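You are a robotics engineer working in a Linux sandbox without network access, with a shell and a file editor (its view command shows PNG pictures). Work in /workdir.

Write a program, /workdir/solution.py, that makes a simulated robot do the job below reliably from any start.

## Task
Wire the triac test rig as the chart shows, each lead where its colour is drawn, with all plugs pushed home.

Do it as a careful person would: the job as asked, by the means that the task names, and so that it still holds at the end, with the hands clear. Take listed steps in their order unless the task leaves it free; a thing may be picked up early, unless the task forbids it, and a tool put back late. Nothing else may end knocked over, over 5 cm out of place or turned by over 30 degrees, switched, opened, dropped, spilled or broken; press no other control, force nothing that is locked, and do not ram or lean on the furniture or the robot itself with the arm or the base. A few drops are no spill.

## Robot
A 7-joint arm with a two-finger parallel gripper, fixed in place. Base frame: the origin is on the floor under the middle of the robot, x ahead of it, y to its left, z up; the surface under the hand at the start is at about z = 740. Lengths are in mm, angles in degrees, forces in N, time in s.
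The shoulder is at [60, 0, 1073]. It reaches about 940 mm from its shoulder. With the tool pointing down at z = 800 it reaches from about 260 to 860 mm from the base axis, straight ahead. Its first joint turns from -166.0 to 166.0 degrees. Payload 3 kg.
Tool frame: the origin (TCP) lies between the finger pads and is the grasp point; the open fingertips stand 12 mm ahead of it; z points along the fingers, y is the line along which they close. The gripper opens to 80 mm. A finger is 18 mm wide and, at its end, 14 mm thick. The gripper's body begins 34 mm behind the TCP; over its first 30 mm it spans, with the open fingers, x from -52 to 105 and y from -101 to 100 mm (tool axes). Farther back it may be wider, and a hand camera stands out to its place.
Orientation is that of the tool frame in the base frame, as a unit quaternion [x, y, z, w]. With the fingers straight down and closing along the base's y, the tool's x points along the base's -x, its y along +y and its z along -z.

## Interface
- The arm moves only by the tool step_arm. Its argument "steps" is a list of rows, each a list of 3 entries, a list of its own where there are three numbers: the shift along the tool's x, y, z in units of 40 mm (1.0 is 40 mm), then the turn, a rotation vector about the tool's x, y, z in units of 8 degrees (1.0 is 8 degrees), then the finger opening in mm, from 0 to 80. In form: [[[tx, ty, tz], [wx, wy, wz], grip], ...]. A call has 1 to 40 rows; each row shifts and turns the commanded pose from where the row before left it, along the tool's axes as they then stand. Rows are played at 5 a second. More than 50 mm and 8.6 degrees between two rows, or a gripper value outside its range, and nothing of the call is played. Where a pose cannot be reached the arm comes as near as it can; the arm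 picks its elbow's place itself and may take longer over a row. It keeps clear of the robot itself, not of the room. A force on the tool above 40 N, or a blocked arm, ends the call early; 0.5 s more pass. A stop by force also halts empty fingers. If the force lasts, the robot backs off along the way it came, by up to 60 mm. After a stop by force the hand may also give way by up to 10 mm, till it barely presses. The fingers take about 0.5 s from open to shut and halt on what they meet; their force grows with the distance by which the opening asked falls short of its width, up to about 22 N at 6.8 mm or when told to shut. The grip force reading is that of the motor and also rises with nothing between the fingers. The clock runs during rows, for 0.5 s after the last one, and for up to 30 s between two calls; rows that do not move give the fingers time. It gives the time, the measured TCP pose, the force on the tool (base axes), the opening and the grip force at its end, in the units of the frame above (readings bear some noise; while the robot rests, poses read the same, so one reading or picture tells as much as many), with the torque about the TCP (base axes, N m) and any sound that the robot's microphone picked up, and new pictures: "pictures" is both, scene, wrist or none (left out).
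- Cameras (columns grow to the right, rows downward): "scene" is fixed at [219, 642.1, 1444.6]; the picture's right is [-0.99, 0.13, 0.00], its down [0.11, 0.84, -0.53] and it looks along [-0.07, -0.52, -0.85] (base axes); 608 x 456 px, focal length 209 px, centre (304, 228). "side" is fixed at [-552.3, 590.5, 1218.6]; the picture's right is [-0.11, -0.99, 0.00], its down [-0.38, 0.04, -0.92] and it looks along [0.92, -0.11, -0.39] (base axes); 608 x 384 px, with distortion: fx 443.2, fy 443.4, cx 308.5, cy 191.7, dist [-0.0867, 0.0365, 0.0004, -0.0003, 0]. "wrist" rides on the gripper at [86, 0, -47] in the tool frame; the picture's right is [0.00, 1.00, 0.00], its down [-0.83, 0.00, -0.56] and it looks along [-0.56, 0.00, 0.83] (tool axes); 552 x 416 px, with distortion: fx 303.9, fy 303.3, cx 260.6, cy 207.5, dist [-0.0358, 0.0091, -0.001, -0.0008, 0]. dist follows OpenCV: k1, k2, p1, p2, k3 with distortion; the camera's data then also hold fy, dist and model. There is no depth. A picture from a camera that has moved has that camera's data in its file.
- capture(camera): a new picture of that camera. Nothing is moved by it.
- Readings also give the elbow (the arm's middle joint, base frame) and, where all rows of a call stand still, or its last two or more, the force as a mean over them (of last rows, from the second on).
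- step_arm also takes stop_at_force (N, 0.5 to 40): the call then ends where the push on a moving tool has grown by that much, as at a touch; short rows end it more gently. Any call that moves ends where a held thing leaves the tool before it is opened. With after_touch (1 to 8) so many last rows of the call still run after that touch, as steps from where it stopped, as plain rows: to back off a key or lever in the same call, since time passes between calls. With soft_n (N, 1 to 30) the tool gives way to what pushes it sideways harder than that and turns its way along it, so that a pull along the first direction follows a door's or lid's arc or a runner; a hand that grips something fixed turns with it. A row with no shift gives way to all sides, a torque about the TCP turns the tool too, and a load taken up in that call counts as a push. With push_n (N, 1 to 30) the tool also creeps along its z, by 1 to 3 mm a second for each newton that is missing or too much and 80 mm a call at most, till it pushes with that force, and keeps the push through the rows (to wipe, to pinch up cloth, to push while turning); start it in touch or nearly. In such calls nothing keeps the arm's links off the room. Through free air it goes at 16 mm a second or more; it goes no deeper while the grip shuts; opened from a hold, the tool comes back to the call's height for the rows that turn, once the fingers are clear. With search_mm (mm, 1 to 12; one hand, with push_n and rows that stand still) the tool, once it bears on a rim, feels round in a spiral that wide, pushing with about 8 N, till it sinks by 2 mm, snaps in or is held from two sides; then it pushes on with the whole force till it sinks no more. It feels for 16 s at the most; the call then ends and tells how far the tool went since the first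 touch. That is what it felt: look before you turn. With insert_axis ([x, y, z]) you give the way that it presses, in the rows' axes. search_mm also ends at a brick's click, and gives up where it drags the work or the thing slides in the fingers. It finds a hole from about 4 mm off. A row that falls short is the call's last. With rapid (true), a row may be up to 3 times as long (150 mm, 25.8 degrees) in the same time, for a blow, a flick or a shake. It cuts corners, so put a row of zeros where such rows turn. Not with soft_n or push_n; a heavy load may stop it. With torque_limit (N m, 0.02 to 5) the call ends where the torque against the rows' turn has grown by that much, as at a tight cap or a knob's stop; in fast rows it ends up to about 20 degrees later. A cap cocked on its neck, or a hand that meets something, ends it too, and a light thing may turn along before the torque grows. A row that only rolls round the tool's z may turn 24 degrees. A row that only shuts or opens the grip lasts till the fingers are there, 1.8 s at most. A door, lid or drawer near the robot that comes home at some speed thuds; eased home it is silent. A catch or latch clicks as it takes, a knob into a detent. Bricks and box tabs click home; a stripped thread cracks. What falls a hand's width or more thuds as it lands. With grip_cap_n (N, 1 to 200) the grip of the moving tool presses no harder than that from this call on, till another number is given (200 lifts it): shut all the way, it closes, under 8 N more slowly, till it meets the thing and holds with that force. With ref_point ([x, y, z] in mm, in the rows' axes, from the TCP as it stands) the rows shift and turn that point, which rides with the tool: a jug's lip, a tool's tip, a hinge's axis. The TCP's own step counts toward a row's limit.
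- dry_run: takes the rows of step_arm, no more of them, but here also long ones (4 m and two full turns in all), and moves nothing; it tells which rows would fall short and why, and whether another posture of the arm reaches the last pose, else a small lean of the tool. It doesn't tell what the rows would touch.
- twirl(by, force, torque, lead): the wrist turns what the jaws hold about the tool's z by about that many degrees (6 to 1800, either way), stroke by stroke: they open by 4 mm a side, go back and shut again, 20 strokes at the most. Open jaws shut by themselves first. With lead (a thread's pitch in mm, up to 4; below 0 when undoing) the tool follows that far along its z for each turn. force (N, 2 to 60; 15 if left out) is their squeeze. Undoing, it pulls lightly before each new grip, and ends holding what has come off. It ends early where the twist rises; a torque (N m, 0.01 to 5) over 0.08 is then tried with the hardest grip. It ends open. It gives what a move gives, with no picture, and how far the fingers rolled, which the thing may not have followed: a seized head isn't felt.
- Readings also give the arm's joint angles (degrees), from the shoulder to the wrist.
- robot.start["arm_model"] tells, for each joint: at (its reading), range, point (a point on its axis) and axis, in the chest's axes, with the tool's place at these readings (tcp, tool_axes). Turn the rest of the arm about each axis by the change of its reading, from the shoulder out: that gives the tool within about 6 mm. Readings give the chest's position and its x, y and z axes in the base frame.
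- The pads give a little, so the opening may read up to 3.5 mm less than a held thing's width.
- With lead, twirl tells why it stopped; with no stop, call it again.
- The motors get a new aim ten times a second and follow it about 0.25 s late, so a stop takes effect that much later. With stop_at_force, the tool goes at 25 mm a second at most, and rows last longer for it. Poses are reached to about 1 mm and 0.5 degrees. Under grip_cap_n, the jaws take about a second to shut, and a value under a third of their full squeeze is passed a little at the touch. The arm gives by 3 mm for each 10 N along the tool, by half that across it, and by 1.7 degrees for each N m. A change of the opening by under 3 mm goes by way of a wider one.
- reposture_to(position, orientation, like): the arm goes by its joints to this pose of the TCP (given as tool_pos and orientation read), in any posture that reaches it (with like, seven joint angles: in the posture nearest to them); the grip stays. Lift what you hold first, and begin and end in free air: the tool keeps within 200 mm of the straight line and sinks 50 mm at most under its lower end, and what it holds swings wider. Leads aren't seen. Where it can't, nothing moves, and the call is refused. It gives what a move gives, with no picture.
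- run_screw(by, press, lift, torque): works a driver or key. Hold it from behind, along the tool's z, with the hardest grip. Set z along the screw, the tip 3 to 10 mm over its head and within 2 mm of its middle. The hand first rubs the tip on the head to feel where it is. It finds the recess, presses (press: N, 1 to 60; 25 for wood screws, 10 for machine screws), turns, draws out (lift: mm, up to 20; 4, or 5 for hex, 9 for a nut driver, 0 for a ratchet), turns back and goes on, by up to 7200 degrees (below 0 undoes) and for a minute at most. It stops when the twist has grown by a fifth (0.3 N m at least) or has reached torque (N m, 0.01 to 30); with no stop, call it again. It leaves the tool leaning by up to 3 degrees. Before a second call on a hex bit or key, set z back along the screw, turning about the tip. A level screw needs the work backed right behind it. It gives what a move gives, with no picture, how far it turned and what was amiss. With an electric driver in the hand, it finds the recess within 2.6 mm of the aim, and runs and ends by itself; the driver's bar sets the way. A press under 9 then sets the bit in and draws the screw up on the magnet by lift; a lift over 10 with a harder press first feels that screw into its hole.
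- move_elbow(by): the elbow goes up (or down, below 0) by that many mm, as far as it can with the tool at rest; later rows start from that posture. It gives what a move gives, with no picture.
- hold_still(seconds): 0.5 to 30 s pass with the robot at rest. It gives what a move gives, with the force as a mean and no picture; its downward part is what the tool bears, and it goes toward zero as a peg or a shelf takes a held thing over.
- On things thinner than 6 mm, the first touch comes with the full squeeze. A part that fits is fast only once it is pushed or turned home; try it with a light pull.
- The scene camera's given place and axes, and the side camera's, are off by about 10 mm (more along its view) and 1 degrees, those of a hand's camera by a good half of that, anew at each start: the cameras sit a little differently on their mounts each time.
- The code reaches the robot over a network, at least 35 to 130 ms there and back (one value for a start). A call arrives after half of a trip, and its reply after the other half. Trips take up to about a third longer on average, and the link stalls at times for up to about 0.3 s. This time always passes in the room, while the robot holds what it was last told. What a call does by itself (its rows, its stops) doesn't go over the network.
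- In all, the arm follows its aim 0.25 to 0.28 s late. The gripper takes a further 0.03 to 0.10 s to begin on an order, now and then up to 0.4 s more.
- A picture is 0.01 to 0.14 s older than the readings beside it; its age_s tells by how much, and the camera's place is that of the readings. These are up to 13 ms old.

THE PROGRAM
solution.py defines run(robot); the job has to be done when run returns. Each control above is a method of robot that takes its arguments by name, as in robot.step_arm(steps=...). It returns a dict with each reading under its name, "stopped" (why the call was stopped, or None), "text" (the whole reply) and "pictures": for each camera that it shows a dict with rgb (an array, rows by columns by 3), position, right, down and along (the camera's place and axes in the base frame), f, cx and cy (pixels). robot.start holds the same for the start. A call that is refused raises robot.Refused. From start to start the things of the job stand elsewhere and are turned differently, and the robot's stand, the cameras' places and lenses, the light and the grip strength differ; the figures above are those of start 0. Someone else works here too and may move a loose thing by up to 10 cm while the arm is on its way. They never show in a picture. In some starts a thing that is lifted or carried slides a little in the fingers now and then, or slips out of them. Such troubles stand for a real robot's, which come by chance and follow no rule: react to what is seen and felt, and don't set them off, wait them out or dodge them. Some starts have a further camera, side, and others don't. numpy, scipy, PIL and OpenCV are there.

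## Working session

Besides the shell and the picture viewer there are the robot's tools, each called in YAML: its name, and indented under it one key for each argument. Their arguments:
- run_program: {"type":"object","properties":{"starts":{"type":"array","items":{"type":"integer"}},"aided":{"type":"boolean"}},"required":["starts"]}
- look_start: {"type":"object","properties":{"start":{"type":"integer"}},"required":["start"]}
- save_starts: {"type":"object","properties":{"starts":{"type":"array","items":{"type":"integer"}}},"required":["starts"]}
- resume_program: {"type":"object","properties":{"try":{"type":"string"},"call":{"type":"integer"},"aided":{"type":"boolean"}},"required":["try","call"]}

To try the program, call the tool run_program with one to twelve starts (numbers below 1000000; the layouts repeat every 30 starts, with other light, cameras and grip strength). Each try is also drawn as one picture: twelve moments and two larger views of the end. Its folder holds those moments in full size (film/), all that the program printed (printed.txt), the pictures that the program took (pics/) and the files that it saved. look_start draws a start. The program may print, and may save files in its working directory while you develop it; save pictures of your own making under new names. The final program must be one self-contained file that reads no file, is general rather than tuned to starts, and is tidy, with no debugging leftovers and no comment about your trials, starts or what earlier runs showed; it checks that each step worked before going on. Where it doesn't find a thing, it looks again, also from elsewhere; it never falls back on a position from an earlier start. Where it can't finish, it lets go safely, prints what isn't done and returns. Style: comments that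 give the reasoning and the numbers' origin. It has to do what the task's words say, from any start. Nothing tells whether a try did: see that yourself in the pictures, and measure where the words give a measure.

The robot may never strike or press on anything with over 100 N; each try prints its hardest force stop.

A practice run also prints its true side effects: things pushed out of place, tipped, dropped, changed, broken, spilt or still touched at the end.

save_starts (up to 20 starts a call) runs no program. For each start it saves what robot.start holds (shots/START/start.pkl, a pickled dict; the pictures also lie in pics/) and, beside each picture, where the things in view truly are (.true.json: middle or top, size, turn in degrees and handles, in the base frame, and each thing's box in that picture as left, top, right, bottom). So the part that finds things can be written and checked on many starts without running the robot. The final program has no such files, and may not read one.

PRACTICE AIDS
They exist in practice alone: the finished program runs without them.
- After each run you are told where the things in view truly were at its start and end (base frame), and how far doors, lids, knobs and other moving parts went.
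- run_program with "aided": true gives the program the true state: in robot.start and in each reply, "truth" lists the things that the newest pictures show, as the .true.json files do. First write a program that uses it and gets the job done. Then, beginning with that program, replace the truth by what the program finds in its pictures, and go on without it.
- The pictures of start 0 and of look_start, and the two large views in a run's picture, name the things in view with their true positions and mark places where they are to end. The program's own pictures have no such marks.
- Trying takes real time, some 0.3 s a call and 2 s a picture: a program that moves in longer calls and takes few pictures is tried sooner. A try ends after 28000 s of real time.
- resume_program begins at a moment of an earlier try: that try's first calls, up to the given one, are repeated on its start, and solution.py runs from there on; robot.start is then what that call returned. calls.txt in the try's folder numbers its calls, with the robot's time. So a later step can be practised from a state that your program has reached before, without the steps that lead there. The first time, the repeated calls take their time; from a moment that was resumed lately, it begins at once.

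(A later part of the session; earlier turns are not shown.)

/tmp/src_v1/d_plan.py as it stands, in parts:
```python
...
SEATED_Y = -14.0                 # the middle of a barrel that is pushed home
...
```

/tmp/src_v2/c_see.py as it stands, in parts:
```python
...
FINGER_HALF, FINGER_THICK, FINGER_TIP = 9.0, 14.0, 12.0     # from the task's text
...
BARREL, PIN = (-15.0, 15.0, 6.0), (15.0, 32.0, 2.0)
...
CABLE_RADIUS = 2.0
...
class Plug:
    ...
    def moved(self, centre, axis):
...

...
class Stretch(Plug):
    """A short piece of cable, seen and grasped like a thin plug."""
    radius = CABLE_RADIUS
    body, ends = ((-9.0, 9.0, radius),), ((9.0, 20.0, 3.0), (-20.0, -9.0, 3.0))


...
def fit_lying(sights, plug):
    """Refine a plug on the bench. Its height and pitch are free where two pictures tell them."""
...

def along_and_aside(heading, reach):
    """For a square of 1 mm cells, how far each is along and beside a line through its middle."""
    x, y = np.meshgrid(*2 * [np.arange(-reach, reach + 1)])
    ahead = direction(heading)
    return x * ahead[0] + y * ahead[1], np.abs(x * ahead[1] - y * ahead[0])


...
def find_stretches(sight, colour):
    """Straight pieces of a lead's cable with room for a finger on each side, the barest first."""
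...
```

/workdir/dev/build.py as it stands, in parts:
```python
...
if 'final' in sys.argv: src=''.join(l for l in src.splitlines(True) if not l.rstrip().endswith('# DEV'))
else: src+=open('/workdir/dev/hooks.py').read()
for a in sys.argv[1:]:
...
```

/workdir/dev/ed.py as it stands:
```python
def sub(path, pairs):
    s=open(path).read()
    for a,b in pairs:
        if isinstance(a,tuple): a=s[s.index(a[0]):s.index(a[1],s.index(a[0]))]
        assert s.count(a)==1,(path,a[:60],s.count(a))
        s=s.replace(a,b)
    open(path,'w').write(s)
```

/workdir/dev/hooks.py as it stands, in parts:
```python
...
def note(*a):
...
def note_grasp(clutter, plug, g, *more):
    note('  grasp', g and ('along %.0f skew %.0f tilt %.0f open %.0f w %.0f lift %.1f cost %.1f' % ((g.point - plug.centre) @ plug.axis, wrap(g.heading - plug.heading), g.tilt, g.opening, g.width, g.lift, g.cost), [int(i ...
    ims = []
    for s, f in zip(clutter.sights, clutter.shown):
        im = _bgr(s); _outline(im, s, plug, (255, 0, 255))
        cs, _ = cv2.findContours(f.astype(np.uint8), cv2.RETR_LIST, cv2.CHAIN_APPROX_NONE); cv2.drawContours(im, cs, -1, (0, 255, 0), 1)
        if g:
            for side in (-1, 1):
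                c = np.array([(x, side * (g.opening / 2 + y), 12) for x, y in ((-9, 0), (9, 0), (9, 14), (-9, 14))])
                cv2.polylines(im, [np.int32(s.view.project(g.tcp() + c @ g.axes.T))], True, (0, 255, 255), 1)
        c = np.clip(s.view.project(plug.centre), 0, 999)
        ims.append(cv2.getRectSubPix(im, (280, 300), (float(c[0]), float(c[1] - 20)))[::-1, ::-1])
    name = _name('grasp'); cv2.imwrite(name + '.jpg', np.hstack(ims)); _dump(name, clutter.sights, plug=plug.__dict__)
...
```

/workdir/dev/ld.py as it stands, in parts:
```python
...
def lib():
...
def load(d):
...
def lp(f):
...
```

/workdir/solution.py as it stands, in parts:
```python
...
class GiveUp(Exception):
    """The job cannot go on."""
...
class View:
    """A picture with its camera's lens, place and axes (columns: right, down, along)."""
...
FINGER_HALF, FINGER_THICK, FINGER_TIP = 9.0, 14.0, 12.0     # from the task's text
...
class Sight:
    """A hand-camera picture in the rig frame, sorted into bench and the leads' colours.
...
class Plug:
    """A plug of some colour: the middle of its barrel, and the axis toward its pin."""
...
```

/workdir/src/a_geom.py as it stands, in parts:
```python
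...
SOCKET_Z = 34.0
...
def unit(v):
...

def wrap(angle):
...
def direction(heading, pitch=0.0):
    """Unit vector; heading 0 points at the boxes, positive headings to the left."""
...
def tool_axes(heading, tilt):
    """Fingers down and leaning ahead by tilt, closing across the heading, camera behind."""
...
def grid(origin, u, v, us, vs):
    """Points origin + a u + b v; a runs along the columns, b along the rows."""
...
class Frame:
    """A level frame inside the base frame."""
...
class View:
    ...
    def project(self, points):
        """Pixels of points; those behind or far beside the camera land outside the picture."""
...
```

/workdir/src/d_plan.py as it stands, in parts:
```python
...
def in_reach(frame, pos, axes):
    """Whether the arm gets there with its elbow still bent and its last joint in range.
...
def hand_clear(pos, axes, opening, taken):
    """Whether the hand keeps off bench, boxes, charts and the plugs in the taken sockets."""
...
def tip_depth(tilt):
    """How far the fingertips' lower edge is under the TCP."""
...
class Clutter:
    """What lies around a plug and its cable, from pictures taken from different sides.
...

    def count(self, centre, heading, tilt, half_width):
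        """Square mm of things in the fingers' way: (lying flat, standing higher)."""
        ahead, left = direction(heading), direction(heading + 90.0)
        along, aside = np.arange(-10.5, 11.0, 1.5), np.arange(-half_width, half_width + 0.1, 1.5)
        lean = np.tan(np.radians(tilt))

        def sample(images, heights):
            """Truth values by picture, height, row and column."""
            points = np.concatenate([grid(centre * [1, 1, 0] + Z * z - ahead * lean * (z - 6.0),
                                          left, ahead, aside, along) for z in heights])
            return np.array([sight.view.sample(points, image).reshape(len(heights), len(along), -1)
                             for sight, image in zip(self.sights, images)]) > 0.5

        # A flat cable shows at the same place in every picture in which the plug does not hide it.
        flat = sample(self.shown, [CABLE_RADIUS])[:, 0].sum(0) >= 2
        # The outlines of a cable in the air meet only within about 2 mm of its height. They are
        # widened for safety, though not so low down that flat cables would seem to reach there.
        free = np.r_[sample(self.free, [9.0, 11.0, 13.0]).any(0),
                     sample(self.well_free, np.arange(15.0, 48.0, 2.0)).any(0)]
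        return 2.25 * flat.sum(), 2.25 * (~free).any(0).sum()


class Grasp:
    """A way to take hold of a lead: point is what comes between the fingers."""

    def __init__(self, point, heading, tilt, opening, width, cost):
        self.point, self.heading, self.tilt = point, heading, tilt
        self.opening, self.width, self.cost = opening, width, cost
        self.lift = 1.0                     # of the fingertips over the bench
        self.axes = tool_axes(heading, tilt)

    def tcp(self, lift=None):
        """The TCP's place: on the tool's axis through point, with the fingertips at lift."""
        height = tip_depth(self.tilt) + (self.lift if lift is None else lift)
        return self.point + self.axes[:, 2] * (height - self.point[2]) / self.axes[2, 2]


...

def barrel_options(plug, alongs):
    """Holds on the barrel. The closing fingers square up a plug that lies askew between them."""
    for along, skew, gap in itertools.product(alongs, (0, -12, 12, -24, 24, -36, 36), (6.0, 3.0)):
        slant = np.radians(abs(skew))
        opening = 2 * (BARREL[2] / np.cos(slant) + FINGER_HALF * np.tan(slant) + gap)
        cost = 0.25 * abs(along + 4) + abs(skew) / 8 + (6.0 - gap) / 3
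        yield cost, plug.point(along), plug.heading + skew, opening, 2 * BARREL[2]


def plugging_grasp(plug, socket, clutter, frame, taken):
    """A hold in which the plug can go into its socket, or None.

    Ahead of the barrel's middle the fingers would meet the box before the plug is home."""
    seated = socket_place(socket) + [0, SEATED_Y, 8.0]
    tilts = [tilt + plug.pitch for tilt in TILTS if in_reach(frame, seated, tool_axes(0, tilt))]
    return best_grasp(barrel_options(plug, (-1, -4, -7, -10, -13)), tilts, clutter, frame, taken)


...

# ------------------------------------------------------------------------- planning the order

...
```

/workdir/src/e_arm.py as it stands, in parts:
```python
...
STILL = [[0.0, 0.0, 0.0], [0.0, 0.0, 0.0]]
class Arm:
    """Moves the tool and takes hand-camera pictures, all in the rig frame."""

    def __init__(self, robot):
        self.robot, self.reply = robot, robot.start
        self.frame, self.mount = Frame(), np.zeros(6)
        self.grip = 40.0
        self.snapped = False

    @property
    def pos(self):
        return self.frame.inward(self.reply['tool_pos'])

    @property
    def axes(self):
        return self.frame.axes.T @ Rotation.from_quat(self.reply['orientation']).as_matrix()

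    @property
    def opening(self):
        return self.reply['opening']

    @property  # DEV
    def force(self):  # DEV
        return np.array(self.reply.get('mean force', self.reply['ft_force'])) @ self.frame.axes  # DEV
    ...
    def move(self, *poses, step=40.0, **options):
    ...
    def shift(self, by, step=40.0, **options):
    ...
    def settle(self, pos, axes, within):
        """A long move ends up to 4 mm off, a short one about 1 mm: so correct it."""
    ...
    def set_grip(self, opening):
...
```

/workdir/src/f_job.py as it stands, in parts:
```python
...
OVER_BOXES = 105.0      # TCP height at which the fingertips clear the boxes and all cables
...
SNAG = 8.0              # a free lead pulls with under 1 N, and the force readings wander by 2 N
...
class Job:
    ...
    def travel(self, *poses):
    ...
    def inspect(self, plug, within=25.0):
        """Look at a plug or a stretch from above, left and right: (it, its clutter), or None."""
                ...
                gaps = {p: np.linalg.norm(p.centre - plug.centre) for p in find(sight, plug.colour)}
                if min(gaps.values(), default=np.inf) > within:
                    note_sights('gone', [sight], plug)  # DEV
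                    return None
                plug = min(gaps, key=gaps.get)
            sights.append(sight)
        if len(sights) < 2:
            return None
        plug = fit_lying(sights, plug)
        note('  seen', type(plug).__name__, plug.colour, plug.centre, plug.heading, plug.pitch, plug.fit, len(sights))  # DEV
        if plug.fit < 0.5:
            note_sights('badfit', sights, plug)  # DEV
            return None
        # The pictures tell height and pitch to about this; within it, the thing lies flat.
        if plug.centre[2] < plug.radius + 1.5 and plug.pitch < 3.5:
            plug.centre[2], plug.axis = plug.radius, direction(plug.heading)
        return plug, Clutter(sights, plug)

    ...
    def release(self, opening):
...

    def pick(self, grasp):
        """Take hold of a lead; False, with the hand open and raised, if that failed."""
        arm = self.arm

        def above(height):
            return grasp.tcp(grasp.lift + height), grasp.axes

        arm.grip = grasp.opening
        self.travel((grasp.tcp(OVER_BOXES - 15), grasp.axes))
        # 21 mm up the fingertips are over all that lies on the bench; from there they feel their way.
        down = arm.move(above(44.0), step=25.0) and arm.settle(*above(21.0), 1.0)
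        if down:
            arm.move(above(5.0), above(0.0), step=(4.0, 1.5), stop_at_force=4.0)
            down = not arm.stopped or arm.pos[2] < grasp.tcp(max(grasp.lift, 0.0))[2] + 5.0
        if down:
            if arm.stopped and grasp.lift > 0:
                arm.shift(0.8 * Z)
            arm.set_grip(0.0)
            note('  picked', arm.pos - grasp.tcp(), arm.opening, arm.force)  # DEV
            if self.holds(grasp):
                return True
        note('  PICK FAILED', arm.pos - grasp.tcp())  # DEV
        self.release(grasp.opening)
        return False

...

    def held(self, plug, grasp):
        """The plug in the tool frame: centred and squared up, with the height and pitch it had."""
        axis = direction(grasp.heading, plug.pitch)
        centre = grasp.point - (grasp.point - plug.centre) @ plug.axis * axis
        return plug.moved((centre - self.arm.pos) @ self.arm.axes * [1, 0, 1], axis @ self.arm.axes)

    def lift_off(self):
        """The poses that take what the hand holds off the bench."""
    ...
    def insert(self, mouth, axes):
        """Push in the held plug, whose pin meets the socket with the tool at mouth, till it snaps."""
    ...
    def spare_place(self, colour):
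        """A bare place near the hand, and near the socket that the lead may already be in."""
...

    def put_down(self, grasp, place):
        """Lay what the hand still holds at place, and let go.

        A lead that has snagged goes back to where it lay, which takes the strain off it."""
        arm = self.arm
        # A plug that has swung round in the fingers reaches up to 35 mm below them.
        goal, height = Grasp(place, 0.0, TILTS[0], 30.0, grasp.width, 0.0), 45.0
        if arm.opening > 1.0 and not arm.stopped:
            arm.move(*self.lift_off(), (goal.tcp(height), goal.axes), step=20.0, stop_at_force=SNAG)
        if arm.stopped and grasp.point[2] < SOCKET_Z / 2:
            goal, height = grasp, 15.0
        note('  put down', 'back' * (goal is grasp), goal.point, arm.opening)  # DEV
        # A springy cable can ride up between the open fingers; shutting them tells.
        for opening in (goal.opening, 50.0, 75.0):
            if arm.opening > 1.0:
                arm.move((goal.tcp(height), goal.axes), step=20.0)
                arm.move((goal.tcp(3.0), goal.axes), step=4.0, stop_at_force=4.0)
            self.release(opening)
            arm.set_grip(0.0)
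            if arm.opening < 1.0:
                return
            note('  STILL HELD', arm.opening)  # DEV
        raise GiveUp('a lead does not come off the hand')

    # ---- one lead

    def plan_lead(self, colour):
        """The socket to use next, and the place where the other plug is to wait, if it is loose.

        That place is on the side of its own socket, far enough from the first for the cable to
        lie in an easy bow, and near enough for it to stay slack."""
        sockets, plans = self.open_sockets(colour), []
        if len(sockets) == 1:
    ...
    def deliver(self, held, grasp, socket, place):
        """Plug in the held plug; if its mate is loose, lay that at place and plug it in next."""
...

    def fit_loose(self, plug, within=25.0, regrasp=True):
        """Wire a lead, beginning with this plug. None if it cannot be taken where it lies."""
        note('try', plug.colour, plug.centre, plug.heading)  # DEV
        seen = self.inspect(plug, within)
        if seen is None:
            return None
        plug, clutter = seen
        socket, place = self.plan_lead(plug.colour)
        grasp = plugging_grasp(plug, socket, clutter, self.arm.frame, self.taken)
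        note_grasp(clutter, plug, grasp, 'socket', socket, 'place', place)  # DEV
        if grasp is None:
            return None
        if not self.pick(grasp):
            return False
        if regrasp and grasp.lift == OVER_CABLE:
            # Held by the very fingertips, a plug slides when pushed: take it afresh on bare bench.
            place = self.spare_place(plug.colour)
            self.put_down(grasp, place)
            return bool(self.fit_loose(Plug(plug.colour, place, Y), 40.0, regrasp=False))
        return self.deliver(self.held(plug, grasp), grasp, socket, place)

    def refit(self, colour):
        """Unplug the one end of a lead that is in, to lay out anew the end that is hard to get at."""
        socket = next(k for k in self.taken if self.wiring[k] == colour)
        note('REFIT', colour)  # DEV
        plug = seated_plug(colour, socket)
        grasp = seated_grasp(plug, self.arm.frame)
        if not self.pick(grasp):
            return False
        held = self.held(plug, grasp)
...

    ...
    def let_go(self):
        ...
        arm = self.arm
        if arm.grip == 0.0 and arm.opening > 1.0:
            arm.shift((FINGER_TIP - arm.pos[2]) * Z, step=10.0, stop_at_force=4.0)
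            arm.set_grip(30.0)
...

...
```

View /workdir/v/n.png

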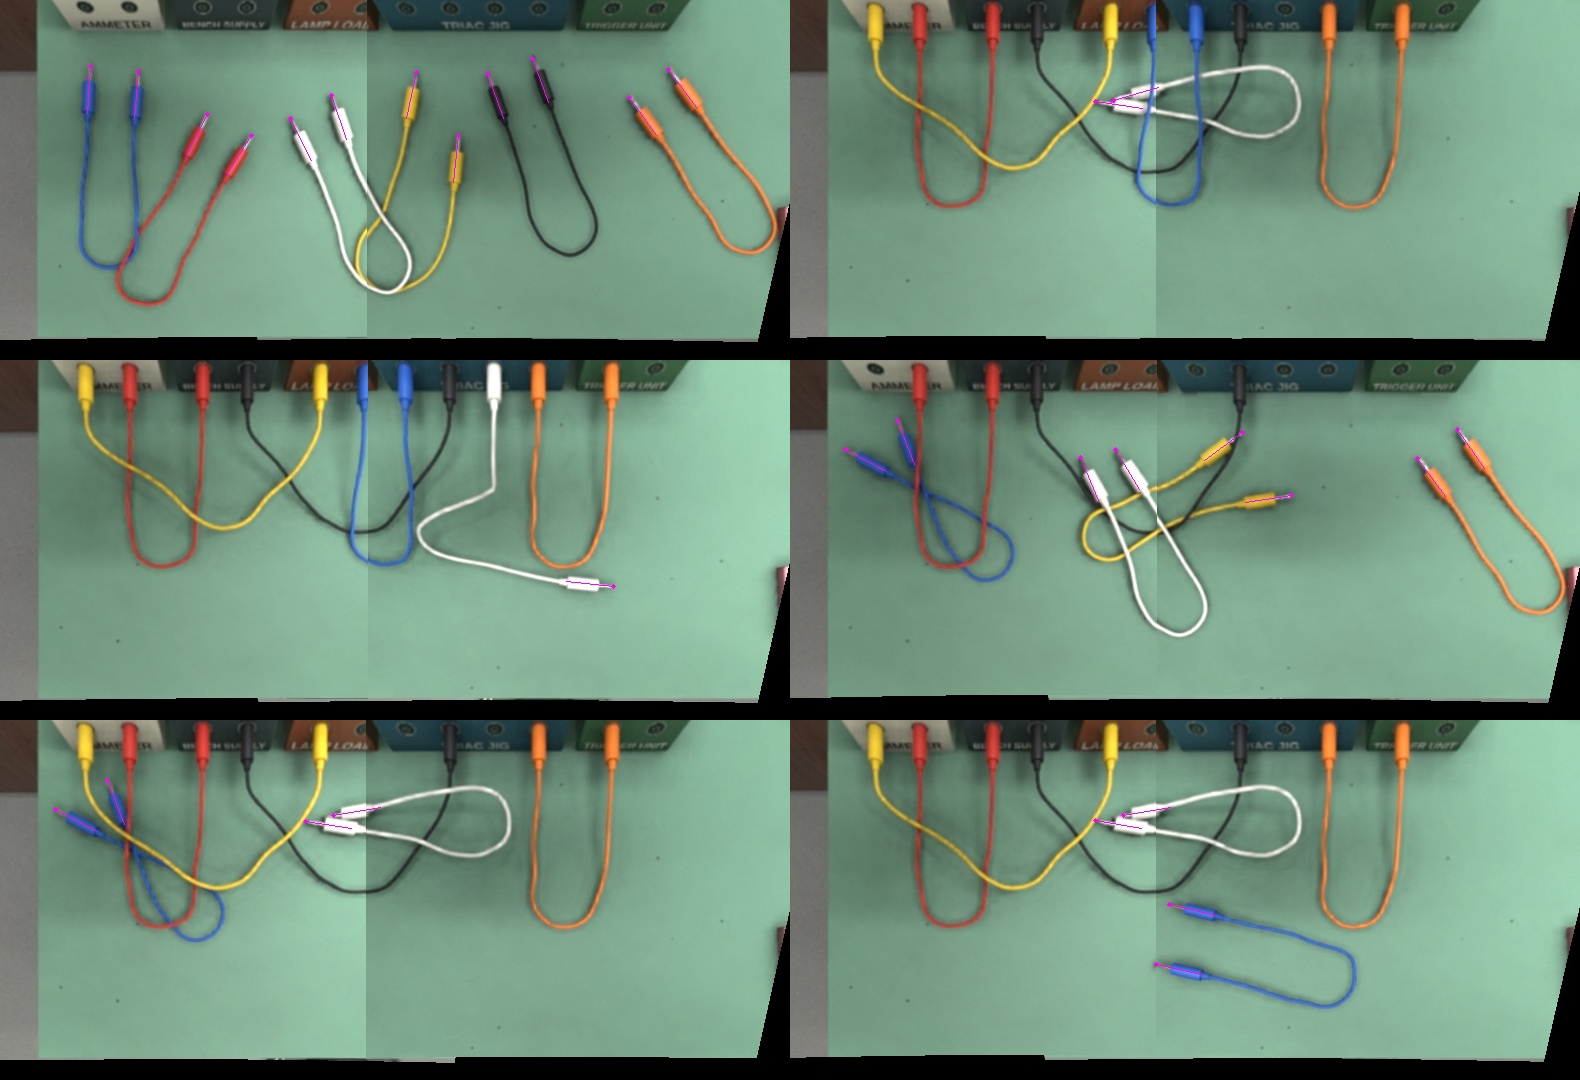

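```bash
cd /workdir && mv_() { awk -F'[= ]+' -v a=$2 -v b=$3 '{ if ($3>a && $3<b) print }' runs/016_start$1/moves.txt | sed 's/ q\[[^]]*\]//; s/  */ /g' | cut -c1-${4:-170}; }; echo 66; sed -n 108,114p runs/016_start66/note.txt | cut -c1-130; mv_ 66 578 590 260; echo 72;  sed -n 86,89p runs/016_start72/note.txt | cut -c1-130; mv_ 72 521 533; echo 65; sed -n 118,126p runs/016_start65/note.txt | cut -c1-130; echo 75; sed -n 42,46p runs/016_start75/note.txt | cut -c1-130; mv_ 75 244 256; echo 77; sed -n 96,101p runs/016_start77/note.txt | cut -c1-130;  sed -n 39,45p runs/016_start77/note.txt | cut -c1-130
```

```text
66
try yellow [-175. -150.    6.] -0.0
  seen Plug yellow [-184.  -143.9    5.9] 42.49 0.17 0.92 3
  grasp ('along -4 skew 0 tilt 10 open 24 w 12 lift 1.0 cost 0.0', [0, 0]) socket 0 place None
    [pic 27 grasp]
      t=583.6 [-179.5 -146.4   13.8] F[-0.6 -0.5  0.1] op 24.2 q[38, 33, 2, 132, -11, 4, 8] ['stop_at_force'] stopped in row 9: th
  picked [0.6 1.3 0.5] 11.2 [-0.2 -0.  -0.1]
    [pic 28 ready]
 t=578.5 [-170.8 -160.3 103.3] F[-0.3 0.5 0. ] op 24.2 [] None []
 t=579.4 [-173.3 -153.8 58.8] F[ 1.1 -0.2 0.9] op 24.2 [] None []
 t=580.4 [-178.7 -150.5 34.7] F[-0.4 -0.4 -0.5] op 24.2 [] None []
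 t=581.1 [-177.9 -150.8 36. ] F[-0.6 0.7 -0.2] op 24.2 [] None []
 t=583.6 [-179.5 -146.4 13.8] F[-0.6 -0.5 0.1] op 24.2 ['stop_at_force'] stopped in row 9: the force on the tool passed its limit at 40 N (the readings are from after the stop); the commanded pose is now the measured one []
 t=584.4 [-179.7 -146.6 15. ] F[ 1.3 0.1 -0.4] op 24.2 [] None []
 t=585.5 [-179.7 -146.6 14.9] F[-0.2 -0. -0.1] op 11.2 [] None []
72
  seen Plug blue [ -25.7 -128.5    6.9] 68.68 -2.78 0.8 3
  grasp ('along -4 skew 0 tilt 10 open 24 w 12 lift 4.5 cost 3.0', [13, 0]) socket 5 place None
    [pic 24 grasp]
  picked [ 0.7 -0.2  0.3] 11.1 [-0.2  0.1  0.9]
 t=521.1 [ -16.5 -132.3 38.8] F[ 0.1 -0.2 0.5] op 23.8 [] None []
 t=523.5 [ -19.3 -131. 18.1] F[0.3 0.6 0.8] op 23.8 ['stop_at_force'] None []
 t=524.7 [ -19.3 -130.9 18.2] F[-0.2 0.1 0.9] op 11.1 [] None []
 t=528.4 [ -19.2 -147.6 70. ] F[ 0.6 1. -1.2] op 1.5 ['stop_at_force'] stopped in row 7: the force on the tool changed by as much as was asked; the commanded pose now lie
 t=529.6 [ -18.9 -130.3 28.8] F[0.1 0.3 1. ] op 1.6 [] None []
 t=531.2 [ -20. -131.2 18.5] F[ 0.3 -1.3 0. ] op 1.5 ['stop_at_force'] stopped in row 4: the force on the tool changed by as much as was asked; the commanded pose now lie
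 t=532.4 [ -18.9 -131.2 18.6] F[0.1 0.2 0.3] op 23.5 [] None []
65
  seen Stretch black [ 158.  -222.6    1.4] -2.59 -3.54 0.71 3
  grasp ('along 0 skew 0 tilt 0 open 18 w 4 lift -1.5 cost 0.0', [0, 0])
    [pic 33 grasp]
  picked [1.3 0.  0.1] 1.2 [ 0.3 -0.  -0.1]
  PICK FAILED [1.3 0.  0.1]
  seen Stretch black [ 103.5 -204.6    0.9] -21.48 -1.61 0.69 3
  grasp ('along 0 skew 0 tilt 0 open 18 w 4 lift -1.5 cost 0.2', [0, 0])
    [pic 34 grasp]
  picked [ 0.2 -0.4  0.5] 1.7 [-0.2  0.2 -0. ]
75
  seen Plug red [-140.3 -162.9    5.5] -5.99 -0.25 0.89 3
  grasp ('along -4 skew 0 tilt 10 open 24 w 12 lift 4.5 cost 3.0', [29, 0]) socket 2 place None
    [pic 10 grasp]
  picked [-0.5 -0.3  4.1] 0.0 [-0.5 -0.8  7.2]
  PICK FAILED [-0.5 -0.3  4.1]
 t=244.7 [-206. -193.6 102.3] F[-0.6 0.2 -0.8] op 0.1 [] None []
 t=246.6 [ -76.8 -204.7 101.7] F[-0.3 -0.2 0.1] op 0.1 [] None []
 t=248.4 [-143.3 -183.3 102.2] F[-0.1 0.2 -0.3] op 24.1 [] None []
 t=249.3 [-141.4 -176.1 62. ] F[ 0.6 -0.7 0. ] op 24.1 [] None []
 t=250.3 [-142. -174.3 38.3] F[0.2 0.2 0.1] op 24.1 [] None []
 t=251.1 [-139.9 -172.7 38.4] F[ 0.6 -0.5 -0.4] op 24.1 [] None []
 t=251.9 [-142.3 -171.3 39.8] F[ 0.2 -0.4 -0.9] op 24.1 [] None []
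 t=254.2 [-140.1 -169.6 18.3] F[ 0.1 -0.5 0. ] op 24.1 ['stop_at_force'] None []
 t=255.2 [-141.5 -169.3 22. ] F[-0.5 -0.8 7.2] op 0.0 [] None []
77
try white [  7.7 -91.7   6. ] 11.25
  seen Plug white [  8.5 -92.1   6.7] 11.15 -0.22 0.91 3
  grasp ('along -4 skew 0 tilt 10 open 24 w 12 lift 1.0 cost 0.0', [0, 0]) socket 8 place [ 254. -150.    6.]
    [pic 30 grasp]
  picked [1.2 1.4 1.7] 10.7 [-0.3 -0.1  0.2]
    [pic 31 ready]
  seen Plug red [-116.2 -141.3    6.2] -32.73 0.0 0.91 3
  grasp ('along -13 skew 36 tilt 10 open 40 w 12 lift 1.0 cost 6.8', [0, 0]) socket 2 place None
    [pic 12 grasp]
  picked [ 0.  -0.1 -0.4] 10.9 [ 0.1 -0.   0.3]
    [pic 13 ready]
  RIM [-0.1 -4.5  0.3]
  pushed [ -0.1 -22.5   0.3] False [ 0.1 -1.2  0.1] [ 0.8  0.  -0.8]
```

```bash
cd /workdir && cp -r src /tmp/src_v3 && python - <<'EOF'
import sys; sys.path.insert(0,'dev')
from ed import sub
sub('src/c_see.py',[
("body, ends = ((-9.0, 9.0, radius),), ((9.0, 20.0, 3.0), (-20.0, -9.0, 3.0))",
 "body, ends = ((-9.0, 9.0, radius),), ((8.0, 20.0, 5.0), (-20.0, -8.0, 5.0))    # it may curve"),
('''def along_and_aside(''','''def sound_height(sights, plug):
    """A thing that the first picture shows, slid along its rays to where the others show it.

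    It is found as if it lay on the bench, but it may rest on wired leads, up to their height."""
    eye = sights[0].view.pos
    heights = np.array([(z - rise, z + rise) for z in np.arange(plug.radius, 50.0, 2.0)
                        for rise in range(-6, 7, 2) if z - abs(rise) >= plug.radius])
    rays = np.array([plug.point(-12.0), plug.point(12.0)]) - eye
    ends = eye + rays * ((heights - eye[2]) / rays[:, 2])[..., None]
    lines = ends[:, :1] + np.linspace(0, 1, 13)[:, None] * (ends[:, 1:] - ends[:, :1])
    score = sum(sight.view.sample(lines, cv2.blur(sight.share[plug.colour], (5, 5))).mean(1)
                for sight in sights[1:])
    back, front = ends[np.argmax(score - 0.002 * heights.sum(1))]       # in doubt, the lower
    return plug.moved((back + front) / 2, unit(front - back))


def along_and_aside('''),
])
sub('src/d_plan.py',[
(("    def count(self, centre","class Grasp:"),'''    def in_way(self, grasp):
        """Square mm of things, seen from above, that the fingers would meet or pinch."""
        ahead, left = direction(grasp.heading), direction(grasp.heading + 90.0)
        half_width, lean = grasp.opening / 2 + FINGER_THICK + 1, np.tan(np.radians(grasp.tilt))
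        along, aside = np.arange(-10.5, 11.0, 1.5), np.arange(-half_width, half_width + 0.1, 1.5)

        def sample(images, heights):
            """Truth values by picture, height, row and column."""
            points = np.concatenate([grid(grasp.point + (Z - ahead * lean) * (z - grasp.point[2]),
                                          left, ahead, aside, along) for z in heights])
            return np.array([sight.view.sample(points, image).reshape(len(heights), len(along), -1)
                             for sight, image in zip(self.sights, images)]) > 0.5

        # A flat cable shows at the same place in every picture in which the plug does not hide it.
        flat = sample(self.shown, [CABLE_RADIUS]).sum(0) >= 2
        # The outlines of a cable in the air meet only within about 2 mm of its height. They are
        # widened for safety, though not so low down that flat cables would seem to reach there.
        low, high = np.arange(9.0, 15.0, 2.0), np.arange(15.0, 52.0, 2.0)
        filled = np.r_[flat, ~sample(self.free, low).any(0), ~sample(self.well_free, high).any(0)]
        return 2.25 * filled[np.r_[2 * CABLE_RADIUS, low, high] > grasp.lift].any(0).sum()


'''),
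(("class Grasp:","    def tcp("),'''class Grasp:
    """A way to take hold of a lead.

    point is what comes between the fingers, and lift is the fingertips' height over the bench."""

    def __init__(self, point, heading, tilt, lift, opening, width):
        self.point, self.heading, self.tilt, self.lift = point, heading, tilt, lift
        self.opening, self.width = opening, width
        self.axes = tool_axes(heading, tilt)

'''),
(("    def tcp(","def barrel_options"),'''    def tcp(self, higher=0.0):
        """The TCP's place on the tool's axis through point, at the hold or that much higher."""
        height = tip_depth(self.tilt) + self.lift + higher
        return self.point + self.axes[:, 2] * (height - self.point[2]) / self.axes[2, 2]


TILTS = (10.0, 14.0, 18.0, 22.0)     # upright, the hand would hit the boxes; more lowers the camera
UPRIGHT = (0.0, 5.0) + TILTS         # away from the boxes, level fingertips reach deepest


def best_grasp(options, tilts, lift, clutter, frame, taken):
    """The cheapest of the options (cost, point, heading, opening, width) that has room, or None."""
    best = (np.inf, None)
    for cost, point, heading, opening, width in sorted(options, key=lambda option: option[0]):
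        if cost >= best[0]:
            break
        for tilt in tilts:
            grasp = Grasp(point, heading, tilt, lift, opening, width)
            if (in_reach(frame, grasp.tcp(), grasp.axes)
                    and hand_clear(grasp.tcp(), grasp.axes, opening, taken)):
                cost += 0.1 * (tilt - tilts[0])
                grasp.cost = cost  # DEV
                if cost < best[0] and clutter.in_way(grasp) <= 5:
                    best = (cost, grasp)
                break
    return best[1]


'''),
(("    return best_grasp(barrel_options(plug, (-1,","# ------------------------------------------------------------------------- planning the order"),
'''    options = barrel_options(plug, (-1, -4, -7, -10, -13))
    return best_grasp(options, tilts, 1.0, clutter, frame, taken)


def moving_grasp(plug, clutter, frame, taken):
    """A hold that is only good for moving a plug, or None.

    The fingertips stay over the cables that lie flat, and still get under the barrel's middle."""
    lift = max(2 * CABLE_RADIUS + 0.3, plug.centre[2] - 7.0)
    return best_grasp(barrel_options(plug, range(-12, 13, 4)), UPRIGHT, lift, clutter, frame, taken)


def cable_grasp(stretch, clutter, frame, taken):
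    """A hold on a piece of cable, or None."""
    options = [(abs(along) / 8 + abs(skew) / 15 + abs(wrap(stretch.heading + turn)) / 90 + cost,
                stretch.point(along), stretch.heading + turn + skew, opening, 2 * CABLE_RADIUS)
               for along, skew, turn, (opening, cost) in itertools.product(
                   (0, -5, 5), (0, -15, 15, -30, 30), (0, 180), ((20.0, 0.0), (14.0, 1.0)))]
    # On the bench a cable is so low that the fingertips have to go down till they touch.
    return best_grasp(options, UPRIGHT, max(stretch.centre[2] - 8.0, -1.0), clutter, frame, taken)


def seated_grasp(plug, frame):
    """A hold on a plug that is in a socket."""
    grasps = [Grasp(plug.point(-5.0), 0.0, tilt, SOCKET_Z - BARREL[2], 22.0, 2 * BARREL[2])
              for tilt in TILTS]
    return next((grasp for grasp in grasps if in_reach(frame, grasp.tcp(), grasp.axes)), grasps[-1])


'''),
])
EOF
cd dev && cat > t16.py <<'EOF'
from ld import *
import ld
ns=lib(); ns['in_reach']=lambda *a:True
d='../runs/016_start75/'
for n in (38,39,40,41,51,52,53,54,64,65,66,67,72,73,74,75,88,89,90,91,45):
    f=glob.glob(d+'d%02d_*.pkl'%n)[0]
    S,p,_=lp(f)
    if not ('badfit' in f or 'grasp' in f): continue
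    c=find_stretches(S[0],p.colour)
    if not c: print(n,'none'); continue
    st=min(c,key=lambda s:np.linalg.norm(S[0].view.project(s.centre)-S[0].view.project(p.centre)))
    s2=sound_height(S,st); s3=fit_lying(S,s2)
    g=ns['cable_grasp'](s3,Clutter(S,s3),Frame(),set(range(8))|{9,10})
    print(n,f[-10:-4],'old',p.centre.round(),'%.2f'%p.fit,'| sounded',s2.centre.round(),'%.0f'%s2.pitch,'| fit',s3.centre.round(),'h %.0f p %.0f fit %.2f'%(s3.heading,s3.pitch,s3.fit),g and 'h %.0f t %.0f lift %.1f'%(g.heading,g.tilt,g.lift))
EOF
python t16.py
```

```text
38 badfit old [ 124. -103.    3.] 0.19 | sounded [ 117. -110.   30.] 12 | fit [ 118. -110.   29.] h -72 p 12 fit 0.87 h -72 t 0 lift 21.2
39 badfit old [ 101. -106.    2.] 0.33 | sounded [ 103. -111.   26.] 11 | fit [ 103. -112.   26.] h -93 p 9 fit 0.86 h 87 t 0 lift 18.2
40 badfit old [113. -41.   1.] 0.20 | sounded [132. -68.  42.] 0 | fit [132. -68.  43.] h 41 p 9 fit 0.80 h 41 t 0 lift 35.1
41 _grasp old [ 28. -89.  16.] 0.85 | sounded [ 25. -89.  16.] -10 | fit [ 25. -89.  16.] h 78 p -10 fit 0.86 h 48 t 14 lift 8.1
51 _grasp old [136. -96.   2.] 0.54 | sounded [ 128. -105.   30.] 12 | fit [ 129. -105.   31.] h -58 p 14 fit 0.82 h -58 t 0 lift 22.8
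52 badfit old [  81. -104.    2.] 0.30 | sounded [  86. -109.   24.] -10 | fit [  85. -109.   24.] h 76 p -9 fit 0.86 h 76 t 0 lift 16.0
53 _grasp old [ 30. -90.  16.] 0.84 | sounded [ 27. -89.  16.] -10 | fit [ 26. -89.  16.] h 78 p -9 fit 0.86 h 48 t 14 lift 7.9
54 badfit old [122. -58.   0.] 0.32 | sounded [137. -79.  40.] 15 | fit [137. -78.  41.] h 14 p 18 fit 0.84 h 14 t 0 lift 33.0
64 _grasp old [137. -97.   2.] 0.53 | sounded [ 127. -106.   32.] 12 | fit [ 129. -106.   33.] h -57 p 15 fit 0.83 h -57 t 0 lift 25.5
65 badfit old [ 101. -107.    2.] 0.33 | sounded [ 102. -112.   26.] 11 | fit [ 103. -112.   26.] h -92 p 9 fit 0.87 h 88 t 0 lift 18.1
66 badfit old [129. -60.   1.] 0.22 | sounded [137. -78.  42.] 14 | fit [136. -76.  42.] h 20 p 20 fit 0.85 h 20 t 0 lift 34.4
67 _grasp old [ 25. -89.  14.] 0.86 | sounded [ 22. -88.  14.] -10 | fit [ 21. -88.  14.] h 77 p -9 fit 0.88 None
72 badfit old [ 128. -102.    2.] 0.15 | sounded [ 121. -110.   30.] 12 | fit [ 120. -110.   30.] h -68 p 14 fit 0.85 h -68 t 0 lift 22.4
73 badfit old [  83. -104.    2.] 0.26 | sounded [  85. -109.   22.] -10 | fit [  85. -109.   23.] h 76 p -9 fit 0.86 h 76 t 0 lift 14.8
74 badfit old [132. -70.   1.] 0.32 | sounded [138. -83.  40.] 14 | fit [138. -82.  40.] h 8 p 16 fit 0.84 h 8 t 0 lift 32.4
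75 _grasp old [ 10. -86.  13.] 0.88 | sounded [ 11. -93.  38.] -29 | fit [  8. -92.  36.] h 78 p -31 fit 0.54 None
88 _grasp old [137. -96.   2.] 0.52 | sounded [ 127. -106.   32.] 12 | fit [ 128. -106.   33.] h -59 p 16 fit 0.84 h -59 t 0 lift 24.7
89 badfit old [129. -59.   1.] 0.32 | sounded [136. -77.  42.] 14 | fit [136. -76.  43.] h 22 p 17 fit 0.84 h 22 t 0 lift 35.3
90 _grasp old [ 64. -97.   7.] 0.53 | sounded [  70. -104.   20.] -10 | fit [  69. -104.   21.] h 64 p -8 fit 0.85 None
91 _grasp old [ 25. -90.  15.] 0.87 | sounded [ 21. -89.  16.] -10 | fit [ 20. -89.  15.] h 77 p -9 fit 0.87 h 47 t 14 lift 6.9
45 none
```

```bash
cd /workdir && python - <<'EOF'
import sys; sys.path.insert(0,'dev')
from ed import sub
sub('src/d_plan.py',[
("    return best_grasp(options, tilts, 1.0, clutter, frame, taken)","    return best_grasp(options, tilts, max(plug.centre[2] - 7.0, 1.0), clutter, frame, taken)")])
sub('src/e_arm.py',[
('''    @property
    def stopped(self):''','''    @property
    def holding(self):
        """Shut on nothing the opening reads 0.2 mm at most, and on a cable 1.2 or more."""
        return self.grip == 0.0 and self.opening > 0.6

    @property
    def stopped(self):''')])
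sub('src/f_job.py',[
("        plug = fit_lying(sights, plug)\n","""        plug = max((fit_lying(sights, start) for start in (plug, sound_height(sights, plug))),
                   key=lambda fitted: fitted.fit)
"""),
(("    def pick(","    def held("),'''    def feel_down(self, grasp, higher=0.0):
        """Go down to a hold until something is touched; the bench is hard, so creep at the end."""
        return all(self.arm.move((grasp.tcp(higher + rest), grasp.axes), step=step, stop_at_force=4.0)
                   for rest, step in ((4.0, 3.0), (0.0, 0.6)))

    def pick(self, grasp):
        """Take hold of a lead; False, with the hand open and raised, if that failed."""
        arm = self.arm
        arm.grip = grasp.opening
        self.travel((grasp.tcp(OVER_BOXES - 15 - grasp.lift), grasp.axes))
        # 21 mm up, the fingertips are still over whatever lies beside the hold.
        down = (arm.move((grasp.tcp(44.0), grasp.axes), step=25.0)
                and arm.settle(grasp.tcp(21.0), grasp.axes, 1.0))
        if down and not self.feel_down(grasp):
            down = arm.pos[2] < grasp.tcp(4.5)[2]       # a flat cable under a finger does no harm
            note('  touched', arm.pos - grasp.tcp())  # DEV
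            if grasp.lift > 0:
                arm.shift(0.5 * Z)
        if down:
            arm.set_grip(0.0)
            note('  picked', arm.pos - grasp.tcp(), arm.opening, arm.force)  # DEV
            if self.holds(grasp):
                return True
        note('  PICK FAILED', arm.pos - grasp.tcp())  # DEV
        self.release(grasp.opening)
        return False

    def holds(self, grasp):
        """The pads give by up to 3.4 mm; a cable caught beside a barrel adds 3 mm or more."""
        return grasp.width - 3.4 < self.arm.opening < grasp.width + 1.2

'''),
(("    def put_down(","    # ---- one lead"),'''    def put_down(self, grasp, place):
        """Lay what the hand still holds at place, and let go.

        A lead that has snagged goes back to where it lay, which takes the strain off it."""
        arm = self.arm
        # A plug that has swung round in the fingers reaches up to 35 mm below them.
        goal, height = Grasp(place, 0.0, min(grasp.tilt, TILTS[0]), 2.0, 30.0, grasp.width), 42.0
        if arm.holding and not arm.stopped:
            arm.move(*self.lift_off(), (goal.tcp(height), goal.axes), step=20.0, stop_at_force=SNAG)
        if arm.stopped and grasp.point[1] < SEATED_Y - 10:      # but not back into a socket
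            goal, height = grasp, 14.0
        note('  put down', 'back' * (goal is grasp), goal.point, arm.opening)  # DEV
        # A springy cable can ride up between the open fingers; shutting them tells.
        for opening in (goal.opening, 50.0, 75.0):
            if arm.holding:
                arm.move((goal.tcp(height), goal.axes), step=20.0)
                self.feel_down(goal, 2.0)
            self.release(opening)
            arm.set_grip(0.0)
            if not arm.holding:
                return
            note('  STILL HELD', arm.opening)  # DEV
        raise GiveUp('a lead does not come off the hand')

'''),
(("    def fit_loose(","    def refit("),'''    def fit_loose(self, plug, within=25.0, may_move=True):
        """Wire a lead, beginning with this plug. None if it cannot be taken where it lies."""
        note('try', plug.colour, plug.centre, plug.heading)  # DEV
        seen = self.inspect(plug, within)
        if seen is None:
            return None
        plug, clutter = seen
        socket, place = self.plan_lead(plug.colour)
        grasp = plugging_grasp(plug, socket, clutter, self.arm.frame, self.taken)
        if grasp: note_grasp(clutter, plug, grasp, 'socket', socket, 'place', place)  # DEV
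        if grasp:
            return self.pick(grasp) and self.deliver(self.held(plug, grasp), grasp, socket, place)
        # Held by the very fingertips a plug would slide when pushed, so take it afresh elsewhere.
        grasp = moving_grasp(plug, clutter, self.arm.frame, self.taken) if may_move else None
        note_grasp(clutter, plug, grasp, 'MOVE')  # DEV
        if grasp is None:
            return None
        if not self.pick(grasp):
            return False
        place = self.spare_place(plug.colour)
        self.put_down(grasp, place)
        return bool(self.fit_loose(Plug(plug.colour, place, Y), 40.0, may_move=False))

'''),
("if arm.grip == 0.0 and arm.opening > 1.0:","if arm.holding:"),
('''            arm.shift((FINGER_TIP - arm.pos[2]) * Z, step=10.0, stop_at_force=4.0)''','''            arm.shift((FINGER_TIP + 6.0 - arm.pos[2]) * Z, step=3.0, stop_at_force=4.0)'''),
])
sub('dev/hooks.py',[(""", g.lift, g.cost), [int(i) for i in g.info]), *more)""",""", g.lift, g.cost)), *more)""")])
EOF
cat > dev/chk.py <<'EOF'
import ast,builtins
t=ast.parse(open('/workdir/solution.py').read())
defs={n.name for n in ast.walk(t) if isinstance(n,(ast.FunctionDef,ast.ClassDef))}|{n.id for n in ast.walk(t) if isinstance(n,ast.Name) and not isinstance(n.ctx,ast.Load)}|{a.arg for a in ast.walk(t) if isinstance(a,ast.arg)}|{(a.asname or a.name) for a in ast.walk(t) if isinstance(a,ast.alias)}|set(dir(builtins))|{n.name for n in ast.walk(t) if isinstance(n,ast.ExceptHandler)}
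print('undefined',{n.id for n in ast.walk(t) if isinstance(n,ast.Name)}-defs)
st={n.attr for n in ast.walk(t) if isinstance(n,ast.Attribute) and isinstance(n.ctx,ast.Store)}|{n.name for n in ast.walk(t) if isinstance(n,ast.FunctionDef)}|{'body','ends','radius'}
print('attrs',{n.attr for n in ast.walk(t) if isinstance(n,ast.Attribute) and isinstance(n.value,ast.Name) and n.value.id in('self','arm','job','grasp','goal','plug','clutter','sight','view','g','s')}-st)
used={n.id for n in ast.walk(t) if isinstance(n,ast.Name) and isinstance(n.ctx,ast.Load)}|{n.attr for n in ast.walk(t) if isinstance(n,ast.Attribute) and isinstance(n.ctx,ast.Load)}
top={n.name for n in ast.walk(t) if isinstance(n,(ast.FunctionDef,ast.ClassDef))}|{x.id for n in t.body if isinstance(n,ast.Assign) for x in ast.walk(n) if isinstance(x,ast.Name) and isinstance(x.ctx,ast.Store)}|{(a.asname or a.name) for a in ast.walk(t) if isinstance(a,ast.alias)}
print('unused',top-used)
EOF
python dev/build.py; python dev/chk.py; grep -n "tcp(\|OVER_CABLE\|Grasp(" solution.py | cut -c1-150; sed -i 's/grep -n .FAILED/grep -v "push_n" $d\/note.txt | grep -n '"'"'MOVE\\|FAILED/; s/  t=. $d\/note.txt |/  t='"'"' |/' dev/sm.sh; cat dev/sm.sh
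```

```text
1555 lines
undefined set()
attrs {'min', 'argmin', 'shape', '__dict__'}
unused {'run', 'time'}
719:    def tcp(self, higher=0.0):
736:            grasp = Grasp(point, heading, tilt, lift, opening, width)
737:            if (in_reach(frame, grasp.tcp(), grasp.axes)
738:                    and hand_clear(grasp.tcp(), grasp.axes, opening, taken)):
786:    grasps = [Grasp(plug.point(-5.0), 0.0, tilt, SOCKET_Z - BARREL[2], 22.0, 2 * BARREL[2])
788:    return next((grasp for grasp in grasps if in_reach(frame, grasp.tcp(), grasp.axes)), grasps[-1])
1185:        return all(self.arm.move((grasp.tcp(higher + rest), grasp.axes), step=step, stop_at_force=4.0)
1192:        self.travel((grasp.tcp(OVER_BOXES - 15 - grasp.lift), grasp.axes))
1194:        down = (arm.move((grasp.tcp(44.0), grasp.axes), step=25.0)
1195:                and arm.settle(grasp.tcp(21.0), grasp.axes, 1.0))
1197:            down = arm.pos[2] < grasp.tcp(4.5)[2]       # a flat cable under a finger does no harm
1198:            note('  touched', arm.pos - grasp.tcp())  # DEV
1203:            note('  picked', arm.pos - grasp.tcp(), arm.opening, arm.force)  # DEV
1206:        note('  PICK FAILED', arm.pos - grasp.tcp())  # DEV
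1314:        goal, height = Grasp(place, 0.0, min(grasp.tilt, TILTS[0]), 2.0, 30.0, grasp.width), 42.0
1316:            arm.move(*self.lift_off(), (goal.tcp(height), goal.axes), step=20.0, stop_at_force=SNAG)
1323:                arm.move((goal.tcp(height), goal.axes), step=20.0)
1544:                cv2.polylines(im, [np.int32(s.view.project(g.tcp() + c @ g.axes.T))], True, (0, 255, 255), 1)
#!/bin/bash
# short summary of the troubles in runs
for d in "$@"; do echo "== $d $(grep -c '^survey' $d/note.txt) surveys, $(grep -c RIM $d/note.txt) rim, $(grep -c posture $d/note.txt) posture; $(tail -2 $d/printed.txt | tr '\n' ' ' | cut -c1-150)"; grep -v "push_n" $d/note.txt | grep -n 'MOVE\|FAILED\|pushed.*False\|REFIT\|DRAW\|grasp None\|gone\|badfit\|push home\|SECOND\|STILL\|put down\|  t=' | sed 's/ q\[[^]]*\]//; s/  */ /g' | cut -c1-${W:-110}; done
```

```bash
cd /workdir && mkdir -p /tmp/smoke && cd /tmp/smoke && cat > t.py <<'EOF'
import pickle,time,numpy as np
ns={}; exec(open('/workdir/solution.py').read(),ns); globals().update(ns)
ns['in_reach']=lambda *a:True
for f in ('015_start37/d09','015_start37/d19','016_start75/d10','016_start72/d24','016_start77/d12','016_start65/d26','011_start37/d33'):
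    import glob
    g=glob.glob('/workdir/runs/%s_*.pkl'%f)[0]
    d=pickle.load(open(g,'rb'))
    if 'plug' not in d: print(g); continue
    S=[]
    for v,a in d['sights']:
        w=View.__new__(View); w.__dict__.update(v); S.append(Sight(w,*a))
    p=Plug.__new__(Plug); p.__dict__.update(d['plug']); t=time.time()
    a,b=fit_lying(S,p),fit_lying(S,sound_height(S,p))
    c=Clutter(S,p); g=plugging_grasp(p,3,c,Frame(),set()); m=moving_grasp(p,c,Frame(),set())
    note(f,a.centre,a.fit,b.centre,b.fit,time.time()-t); note_grasp(c,p,g); note_grasp(c,p,m)
EOF
rm -f note.txt; python t.py; grep -v pic note.txt
```

```text
/workdir/runs/016_start65/d26_survey.pkl
015_start37/d09 [ -43.9 -178.9    6.6] 0.88 [ -43.9 -178.9    6.6] 0.88 0.72
  grasp along -1 skew -24 tilt 10 open 33 w 12 lift 1.0 cost 3.8
  grasp along -4 skew 0 tilt 0 open 24 w 12 lift 4.3 cost 0.0
015_start37/d19 [-117.9 -153.6    4.9] 0.9 [-117.9 -153.6    4.9] 0.9 1.55
  grasp None
  grasp None
016_start75/d10 [-140.3 -163.     5.5] 0.9 [-140.3 -163.     5.5] 0.9 0.74
  grasp None
  grasp along -4 skew 0 tilt 0 open 24 w 12 lift 4.3 cost 0.0
016_start72/d24 [ -25.6 -128.5    6.9] 0.82 [ -25.4 -128.7    7.3] 0.84 0.82
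  grasp None
  grasp along -4 skew 0 tilt 0 open 24 w 12 lift 4.3 cost 0.0
016_start77/d12 [-116.3 -141.4    6.2] 0.91 [-116.3 -141.4    6.2] 0.91 1.65
  grasp along -13 skew 36 tilt 10 open 40 w 12 lift 1.0 cost 6.8
  grasp None
011_start37/d33 [ -34.1 -148.4    7.3] 0.88 [ -34.1 -148.4    7.3] 0.88 1.31
  grasp None
  grasp None
```

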